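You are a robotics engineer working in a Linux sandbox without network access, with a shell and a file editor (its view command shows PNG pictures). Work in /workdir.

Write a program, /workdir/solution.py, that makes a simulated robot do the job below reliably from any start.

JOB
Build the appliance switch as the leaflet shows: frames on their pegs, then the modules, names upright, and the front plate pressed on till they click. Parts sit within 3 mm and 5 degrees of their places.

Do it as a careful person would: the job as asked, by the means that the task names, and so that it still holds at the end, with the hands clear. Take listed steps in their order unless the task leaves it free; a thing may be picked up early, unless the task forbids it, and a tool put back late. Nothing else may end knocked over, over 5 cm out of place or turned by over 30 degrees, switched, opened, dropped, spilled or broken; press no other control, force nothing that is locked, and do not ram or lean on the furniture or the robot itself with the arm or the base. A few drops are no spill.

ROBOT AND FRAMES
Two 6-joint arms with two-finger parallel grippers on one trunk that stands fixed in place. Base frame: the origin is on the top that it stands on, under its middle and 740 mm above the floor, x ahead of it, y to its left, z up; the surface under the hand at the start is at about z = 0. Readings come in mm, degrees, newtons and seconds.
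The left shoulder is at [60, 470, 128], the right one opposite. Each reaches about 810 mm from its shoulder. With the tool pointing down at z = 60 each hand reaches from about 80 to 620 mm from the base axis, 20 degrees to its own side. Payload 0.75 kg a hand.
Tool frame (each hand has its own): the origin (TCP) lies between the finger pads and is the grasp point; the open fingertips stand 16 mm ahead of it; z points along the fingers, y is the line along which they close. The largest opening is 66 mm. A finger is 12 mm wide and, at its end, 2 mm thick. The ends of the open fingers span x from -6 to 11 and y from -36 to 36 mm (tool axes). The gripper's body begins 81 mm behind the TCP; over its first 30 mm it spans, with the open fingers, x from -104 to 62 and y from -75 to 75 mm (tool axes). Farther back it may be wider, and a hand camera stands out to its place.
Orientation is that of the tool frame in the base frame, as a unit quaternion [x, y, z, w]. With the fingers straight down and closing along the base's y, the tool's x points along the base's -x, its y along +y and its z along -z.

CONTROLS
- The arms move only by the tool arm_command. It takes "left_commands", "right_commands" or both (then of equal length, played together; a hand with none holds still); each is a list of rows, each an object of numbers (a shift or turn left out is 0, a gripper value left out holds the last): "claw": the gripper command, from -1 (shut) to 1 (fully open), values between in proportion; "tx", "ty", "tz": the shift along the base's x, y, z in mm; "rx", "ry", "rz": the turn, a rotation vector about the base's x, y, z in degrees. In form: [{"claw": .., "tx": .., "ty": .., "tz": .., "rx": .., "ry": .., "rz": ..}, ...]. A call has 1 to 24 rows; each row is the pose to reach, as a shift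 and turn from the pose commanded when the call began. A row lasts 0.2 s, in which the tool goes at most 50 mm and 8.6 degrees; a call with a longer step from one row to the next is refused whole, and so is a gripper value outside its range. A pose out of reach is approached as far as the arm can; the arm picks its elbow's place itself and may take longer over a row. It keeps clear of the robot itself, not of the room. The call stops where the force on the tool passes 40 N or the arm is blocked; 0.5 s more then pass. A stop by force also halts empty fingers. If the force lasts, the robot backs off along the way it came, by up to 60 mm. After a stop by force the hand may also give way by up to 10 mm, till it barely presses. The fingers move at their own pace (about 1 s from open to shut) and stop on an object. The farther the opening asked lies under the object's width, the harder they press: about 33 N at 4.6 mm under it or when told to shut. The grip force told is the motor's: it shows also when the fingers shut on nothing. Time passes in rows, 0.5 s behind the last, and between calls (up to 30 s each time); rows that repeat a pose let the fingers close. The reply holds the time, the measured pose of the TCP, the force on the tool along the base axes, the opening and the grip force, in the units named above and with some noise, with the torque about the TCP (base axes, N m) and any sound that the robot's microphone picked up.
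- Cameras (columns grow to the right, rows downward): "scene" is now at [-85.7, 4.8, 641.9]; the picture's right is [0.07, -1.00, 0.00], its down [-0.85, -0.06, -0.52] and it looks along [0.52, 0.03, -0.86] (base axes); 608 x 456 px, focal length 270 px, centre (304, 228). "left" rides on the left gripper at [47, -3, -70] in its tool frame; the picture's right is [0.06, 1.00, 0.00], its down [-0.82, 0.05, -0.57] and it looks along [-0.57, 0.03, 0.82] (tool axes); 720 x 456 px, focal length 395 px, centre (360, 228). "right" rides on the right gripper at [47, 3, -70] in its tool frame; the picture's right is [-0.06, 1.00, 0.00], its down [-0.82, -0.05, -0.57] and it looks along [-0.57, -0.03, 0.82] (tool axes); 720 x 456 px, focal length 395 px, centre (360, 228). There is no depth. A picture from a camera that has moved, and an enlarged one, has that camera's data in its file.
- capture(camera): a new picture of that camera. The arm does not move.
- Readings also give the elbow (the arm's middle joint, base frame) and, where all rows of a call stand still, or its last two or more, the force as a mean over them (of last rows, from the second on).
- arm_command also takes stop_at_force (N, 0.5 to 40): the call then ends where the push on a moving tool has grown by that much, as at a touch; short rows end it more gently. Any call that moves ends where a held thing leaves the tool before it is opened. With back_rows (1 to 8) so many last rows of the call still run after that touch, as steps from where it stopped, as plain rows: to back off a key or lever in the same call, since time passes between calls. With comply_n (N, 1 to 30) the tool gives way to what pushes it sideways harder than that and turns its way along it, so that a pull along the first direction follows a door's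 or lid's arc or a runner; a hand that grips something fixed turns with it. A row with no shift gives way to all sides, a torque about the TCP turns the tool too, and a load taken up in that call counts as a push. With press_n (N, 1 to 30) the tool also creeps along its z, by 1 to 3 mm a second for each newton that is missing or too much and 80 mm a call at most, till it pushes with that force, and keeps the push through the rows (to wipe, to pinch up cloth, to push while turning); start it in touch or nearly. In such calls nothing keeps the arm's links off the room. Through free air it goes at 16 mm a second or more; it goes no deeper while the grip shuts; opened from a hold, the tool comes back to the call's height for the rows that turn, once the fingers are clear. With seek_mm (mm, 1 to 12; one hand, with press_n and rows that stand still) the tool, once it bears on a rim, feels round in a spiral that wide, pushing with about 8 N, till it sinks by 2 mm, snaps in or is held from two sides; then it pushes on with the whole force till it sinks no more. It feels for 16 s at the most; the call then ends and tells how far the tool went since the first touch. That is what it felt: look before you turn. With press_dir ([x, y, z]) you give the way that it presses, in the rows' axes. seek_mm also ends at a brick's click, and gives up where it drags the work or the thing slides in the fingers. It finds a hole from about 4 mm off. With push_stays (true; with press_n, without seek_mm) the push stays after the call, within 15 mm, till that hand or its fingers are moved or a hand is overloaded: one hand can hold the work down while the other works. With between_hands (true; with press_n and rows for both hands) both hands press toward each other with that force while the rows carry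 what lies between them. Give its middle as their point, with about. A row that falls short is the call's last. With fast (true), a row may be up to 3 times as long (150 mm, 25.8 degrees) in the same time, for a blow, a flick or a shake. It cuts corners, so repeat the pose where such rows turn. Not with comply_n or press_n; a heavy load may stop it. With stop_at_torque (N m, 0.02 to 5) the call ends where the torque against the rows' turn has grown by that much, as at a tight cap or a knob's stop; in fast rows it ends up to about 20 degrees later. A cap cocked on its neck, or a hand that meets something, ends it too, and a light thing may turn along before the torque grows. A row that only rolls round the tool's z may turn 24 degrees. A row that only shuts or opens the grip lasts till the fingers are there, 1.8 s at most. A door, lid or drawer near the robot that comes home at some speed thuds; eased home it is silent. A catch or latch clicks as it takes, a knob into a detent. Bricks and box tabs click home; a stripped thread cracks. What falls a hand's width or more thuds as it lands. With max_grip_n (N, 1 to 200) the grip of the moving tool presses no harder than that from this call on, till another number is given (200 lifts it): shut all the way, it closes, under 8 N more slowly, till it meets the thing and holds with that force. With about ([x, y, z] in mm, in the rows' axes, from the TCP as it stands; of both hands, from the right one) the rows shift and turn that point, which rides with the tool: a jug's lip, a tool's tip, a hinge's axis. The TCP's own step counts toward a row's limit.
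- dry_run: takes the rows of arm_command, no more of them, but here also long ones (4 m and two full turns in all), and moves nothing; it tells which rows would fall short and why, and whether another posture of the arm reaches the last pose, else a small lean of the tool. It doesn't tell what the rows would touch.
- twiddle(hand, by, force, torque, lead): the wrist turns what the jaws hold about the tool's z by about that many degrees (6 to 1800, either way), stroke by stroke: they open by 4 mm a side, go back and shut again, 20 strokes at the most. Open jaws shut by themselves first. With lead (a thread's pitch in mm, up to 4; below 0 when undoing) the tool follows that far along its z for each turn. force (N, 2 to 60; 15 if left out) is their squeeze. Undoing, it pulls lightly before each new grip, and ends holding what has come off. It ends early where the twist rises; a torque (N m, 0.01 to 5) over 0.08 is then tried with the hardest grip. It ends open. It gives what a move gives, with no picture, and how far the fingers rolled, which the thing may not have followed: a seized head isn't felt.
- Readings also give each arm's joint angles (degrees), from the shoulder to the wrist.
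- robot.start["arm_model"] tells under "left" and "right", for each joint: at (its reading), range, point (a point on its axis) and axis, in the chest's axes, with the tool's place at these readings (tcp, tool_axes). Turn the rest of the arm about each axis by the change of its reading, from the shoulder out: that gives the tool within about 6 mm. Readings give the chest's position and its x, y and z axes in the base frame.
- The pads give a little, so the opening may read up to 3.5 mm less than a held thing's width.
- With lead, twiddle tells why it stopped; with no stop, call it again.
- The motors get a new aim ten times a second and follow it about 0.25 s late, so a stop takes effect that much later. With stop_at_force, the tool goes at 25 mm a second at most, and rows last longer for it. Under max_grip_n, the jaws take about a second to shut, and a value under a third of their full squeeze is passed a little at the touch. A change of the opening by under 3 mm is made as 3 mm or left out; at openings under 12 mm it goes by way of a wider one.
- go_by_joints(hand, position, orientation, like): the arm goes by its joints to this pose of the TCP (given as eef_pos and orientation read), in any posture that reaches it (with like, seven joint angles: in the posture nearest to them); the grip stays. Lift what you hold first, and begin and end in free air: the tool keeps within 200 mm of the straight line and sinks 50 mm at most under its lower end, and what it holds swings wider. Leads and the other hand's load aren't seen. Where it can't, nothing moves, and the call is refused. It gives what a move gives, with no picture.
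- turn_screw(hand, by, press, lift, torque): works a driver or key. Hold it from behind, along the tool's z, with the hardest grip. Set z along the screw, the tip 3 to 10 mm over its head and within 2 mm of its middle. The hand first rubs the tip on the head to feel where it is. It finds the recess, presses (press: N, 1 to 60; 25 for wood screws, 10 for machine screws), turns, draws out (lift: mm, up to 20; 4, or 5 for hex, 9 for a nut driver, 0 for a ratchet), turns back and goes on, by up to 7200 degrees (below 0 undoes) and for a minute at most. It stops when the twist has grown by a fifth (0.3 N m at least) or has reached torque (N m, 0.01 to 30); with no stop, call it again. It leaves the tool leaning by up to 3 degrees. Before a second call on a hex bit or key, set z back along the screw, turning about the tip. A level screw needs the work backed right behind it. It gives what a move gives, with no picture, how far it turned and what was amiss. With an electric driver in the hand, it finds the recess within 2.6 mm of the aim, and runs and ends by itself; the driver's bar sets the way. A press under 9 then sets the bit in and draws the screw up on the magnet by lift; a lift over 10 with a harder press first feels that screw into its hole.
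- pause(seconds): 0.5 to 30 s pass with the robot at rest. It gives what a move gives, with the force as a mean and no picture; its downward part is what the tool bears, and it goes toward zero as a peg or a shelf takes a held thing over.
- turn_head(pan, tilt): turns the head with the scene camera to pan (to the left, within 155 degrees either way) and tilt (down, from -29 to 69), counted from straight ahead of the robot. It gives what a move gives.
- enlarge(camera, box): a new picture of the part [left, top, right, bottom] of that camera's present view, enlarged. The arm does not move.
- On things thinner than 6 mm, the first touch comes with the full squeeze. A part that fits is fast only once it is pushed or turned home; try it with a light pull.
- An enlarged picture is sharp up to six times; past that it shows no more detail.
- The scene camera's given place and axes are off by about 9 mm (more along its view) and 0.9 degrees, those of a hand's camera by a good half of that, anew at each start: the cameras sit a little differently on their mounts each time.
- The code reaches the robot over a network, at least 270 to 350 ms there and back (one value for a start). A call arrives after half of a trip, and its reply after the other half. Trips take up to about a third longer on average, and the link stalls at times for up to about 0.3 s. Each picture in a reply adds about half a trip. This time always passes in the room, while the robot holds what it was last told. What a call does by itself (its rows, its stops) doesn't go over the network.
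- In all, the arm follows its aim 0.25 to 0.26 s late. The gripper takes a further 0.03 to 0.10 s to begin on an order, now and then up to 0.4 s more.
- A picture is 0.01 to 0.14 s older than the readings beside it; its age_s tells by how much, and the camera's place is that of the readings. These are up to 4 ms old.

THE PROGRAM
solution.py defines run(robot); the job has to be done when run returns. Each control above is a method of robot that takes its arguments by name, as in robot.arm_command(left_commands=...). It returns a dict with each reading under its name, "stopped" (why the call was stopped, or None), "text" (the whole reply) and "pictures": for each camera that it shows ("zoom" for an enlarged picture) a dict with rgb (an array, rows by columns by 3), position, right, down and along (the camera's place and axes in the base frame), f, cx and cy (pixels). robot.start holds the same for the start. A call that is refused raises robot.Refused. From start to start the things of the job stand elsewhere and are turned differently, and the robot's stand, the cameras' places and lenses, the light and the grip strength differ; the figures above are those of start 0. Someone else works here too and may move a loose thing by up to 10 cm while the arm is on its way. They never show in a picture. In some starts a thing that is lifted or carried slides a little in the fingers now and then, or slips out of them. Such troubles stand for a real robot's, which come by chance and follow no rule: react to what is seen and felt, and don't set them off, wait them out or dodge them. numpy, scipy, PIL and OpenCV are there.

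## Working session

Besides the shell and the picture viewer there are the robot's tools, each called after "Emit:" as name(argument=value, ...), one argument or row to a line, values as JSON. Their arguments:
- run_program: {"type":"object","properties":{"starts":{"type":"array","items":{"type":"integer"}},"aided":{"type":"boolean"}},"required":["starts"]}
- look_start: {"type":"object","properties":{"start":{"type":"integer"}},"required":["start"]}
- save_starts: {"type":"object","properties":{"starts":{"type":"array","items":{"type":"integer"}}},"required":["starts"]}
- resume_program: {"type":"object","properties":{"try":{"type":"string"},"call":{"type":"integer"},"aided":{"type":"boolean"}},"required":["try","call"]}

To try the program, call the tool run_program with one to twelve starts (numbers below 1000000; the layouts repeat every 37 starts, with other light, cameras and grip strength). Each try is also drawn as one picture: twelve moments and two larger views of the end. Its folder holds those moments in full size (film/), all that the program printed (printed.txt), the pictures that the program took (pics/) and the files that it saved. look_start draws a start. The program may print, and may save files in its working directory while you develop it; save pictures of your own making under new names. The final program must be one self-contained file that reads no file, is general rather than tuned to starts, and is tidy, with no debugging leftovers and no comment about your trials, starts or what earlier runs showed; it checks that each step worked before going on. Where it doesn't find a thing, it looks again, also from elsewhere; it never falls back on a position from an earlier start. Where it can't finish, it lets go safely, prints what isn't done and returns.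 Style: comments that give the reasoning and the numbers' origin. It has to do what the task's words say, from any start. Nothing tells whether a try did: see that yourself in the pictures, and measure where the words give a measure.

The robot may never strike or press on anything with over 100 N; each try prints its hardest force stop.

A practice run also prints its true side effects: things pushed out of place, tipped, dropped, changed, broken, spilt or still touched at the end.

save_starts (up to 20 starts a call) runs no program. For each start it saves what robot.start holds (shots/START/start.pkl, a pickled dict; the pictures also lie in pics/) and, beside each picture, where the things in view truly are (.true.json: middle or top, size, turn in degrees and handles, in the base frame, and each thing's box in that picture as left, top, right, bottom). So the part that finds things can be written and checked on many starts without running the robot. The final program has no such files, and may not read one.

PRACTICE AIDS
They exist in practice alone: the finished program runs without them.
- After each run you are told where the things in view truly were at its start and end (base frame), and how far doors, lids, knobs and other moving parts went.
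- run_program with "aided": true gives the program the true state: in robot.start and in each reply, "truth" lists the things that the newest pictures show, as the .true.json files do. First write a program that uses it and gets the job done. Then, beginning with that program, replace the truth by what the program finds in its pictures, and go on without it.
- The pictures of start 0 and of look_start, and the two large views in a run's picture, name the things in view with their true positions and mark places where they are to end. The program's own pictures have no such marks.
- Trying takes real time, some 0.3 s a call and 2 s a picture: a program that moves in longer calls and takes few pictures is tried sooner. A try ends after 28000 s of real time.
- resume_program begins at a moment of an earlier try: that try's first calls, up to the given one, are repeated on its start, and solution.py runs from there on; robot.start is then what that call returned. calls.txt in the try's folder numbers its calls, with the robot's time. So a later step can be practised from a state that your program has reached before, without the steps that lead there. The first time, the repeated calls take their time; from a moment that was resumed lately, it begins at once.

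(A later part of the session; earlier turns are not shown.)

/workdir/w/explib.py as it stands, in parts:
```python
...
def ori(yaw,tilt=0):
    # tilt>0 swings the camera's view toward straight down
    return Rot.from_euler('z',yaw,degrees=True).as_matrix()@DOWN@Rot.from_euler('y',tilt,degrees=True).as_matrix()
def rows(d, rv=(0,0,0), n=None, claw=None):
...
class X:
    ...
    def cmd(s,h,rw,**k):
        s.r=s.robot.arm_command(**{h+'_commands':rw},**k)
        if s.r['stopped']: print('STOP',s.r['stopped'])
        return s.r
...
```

View /workdir/w/a.png

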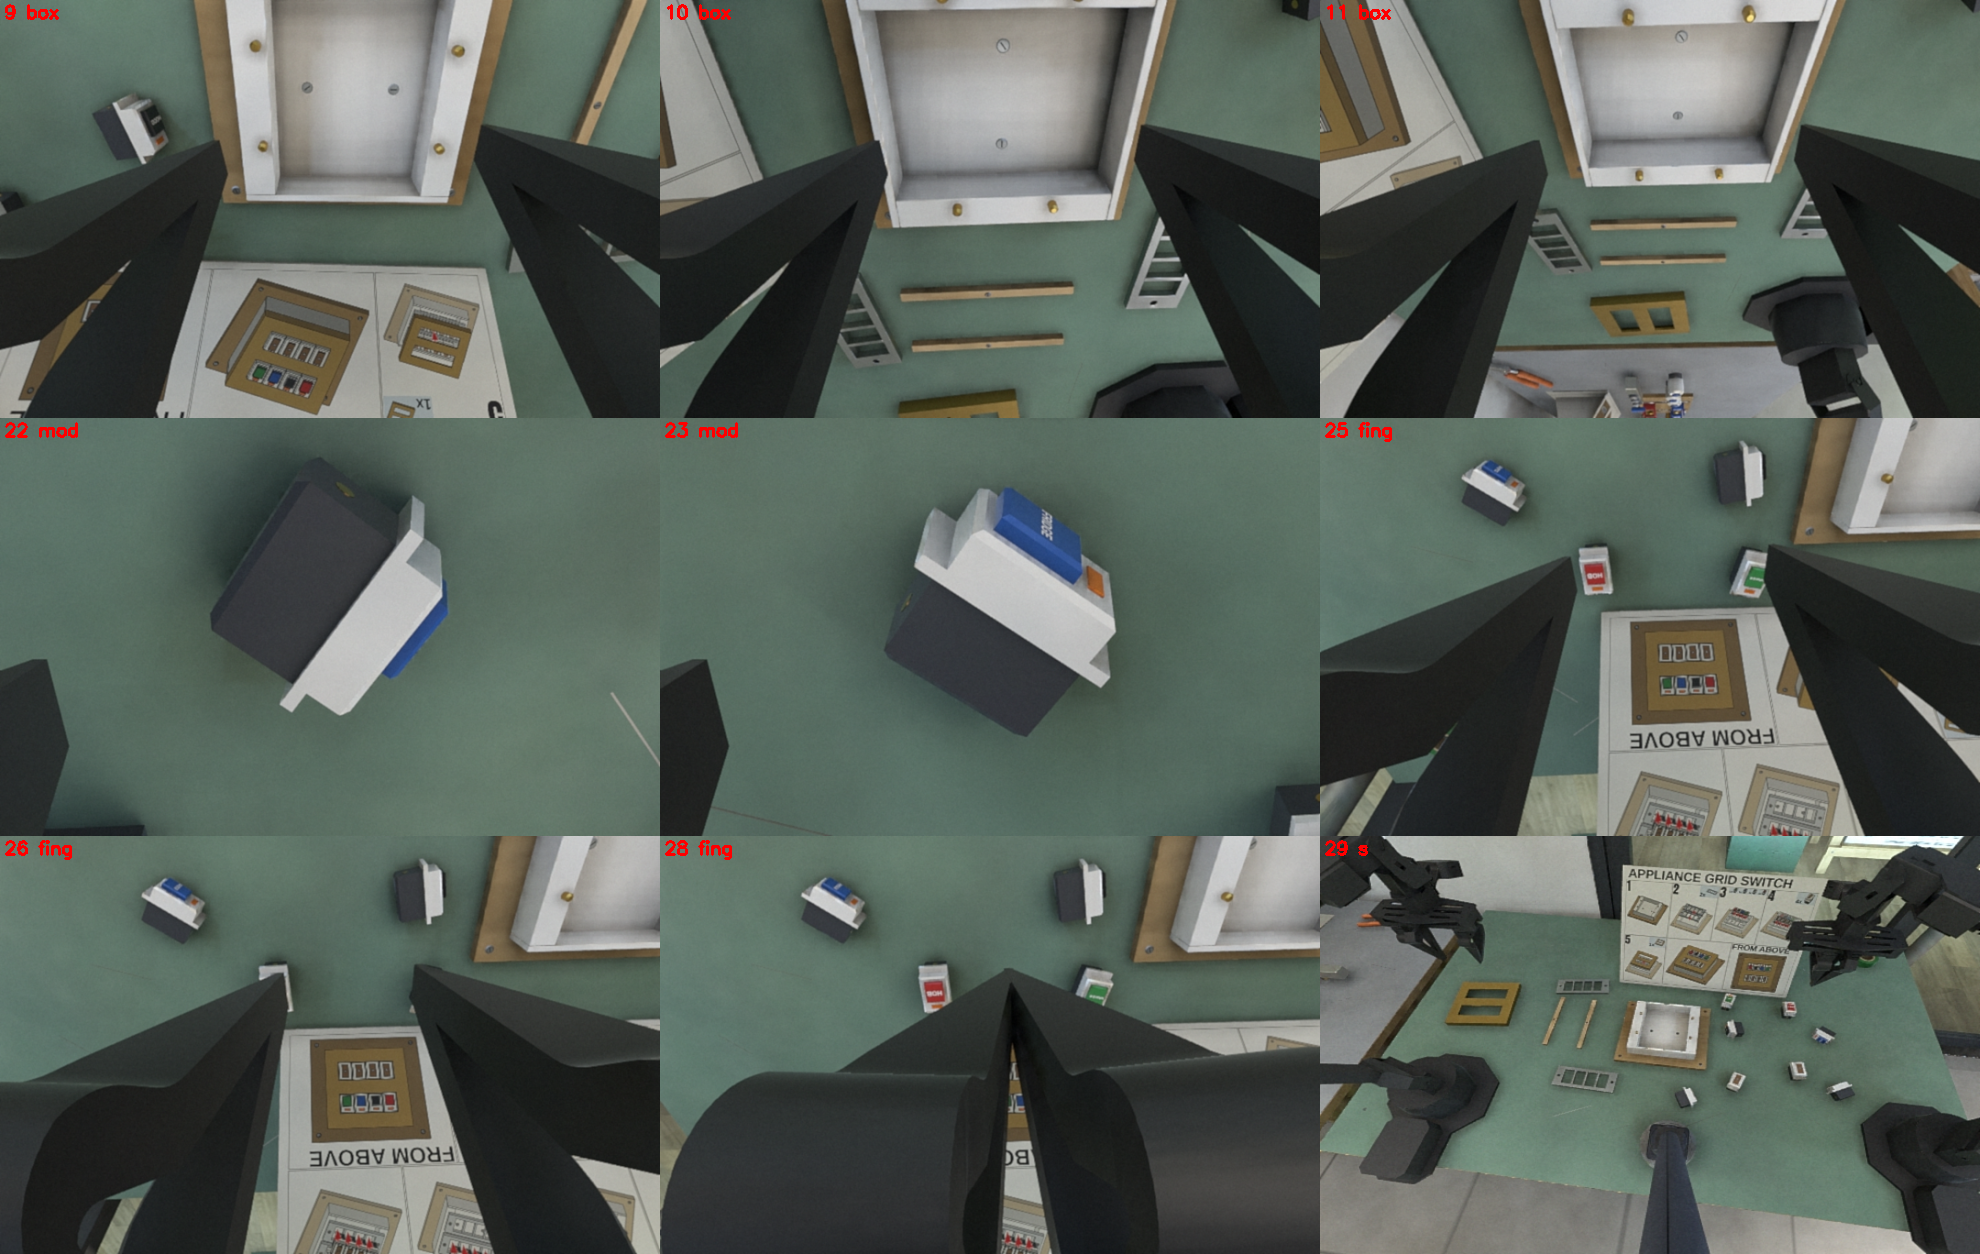

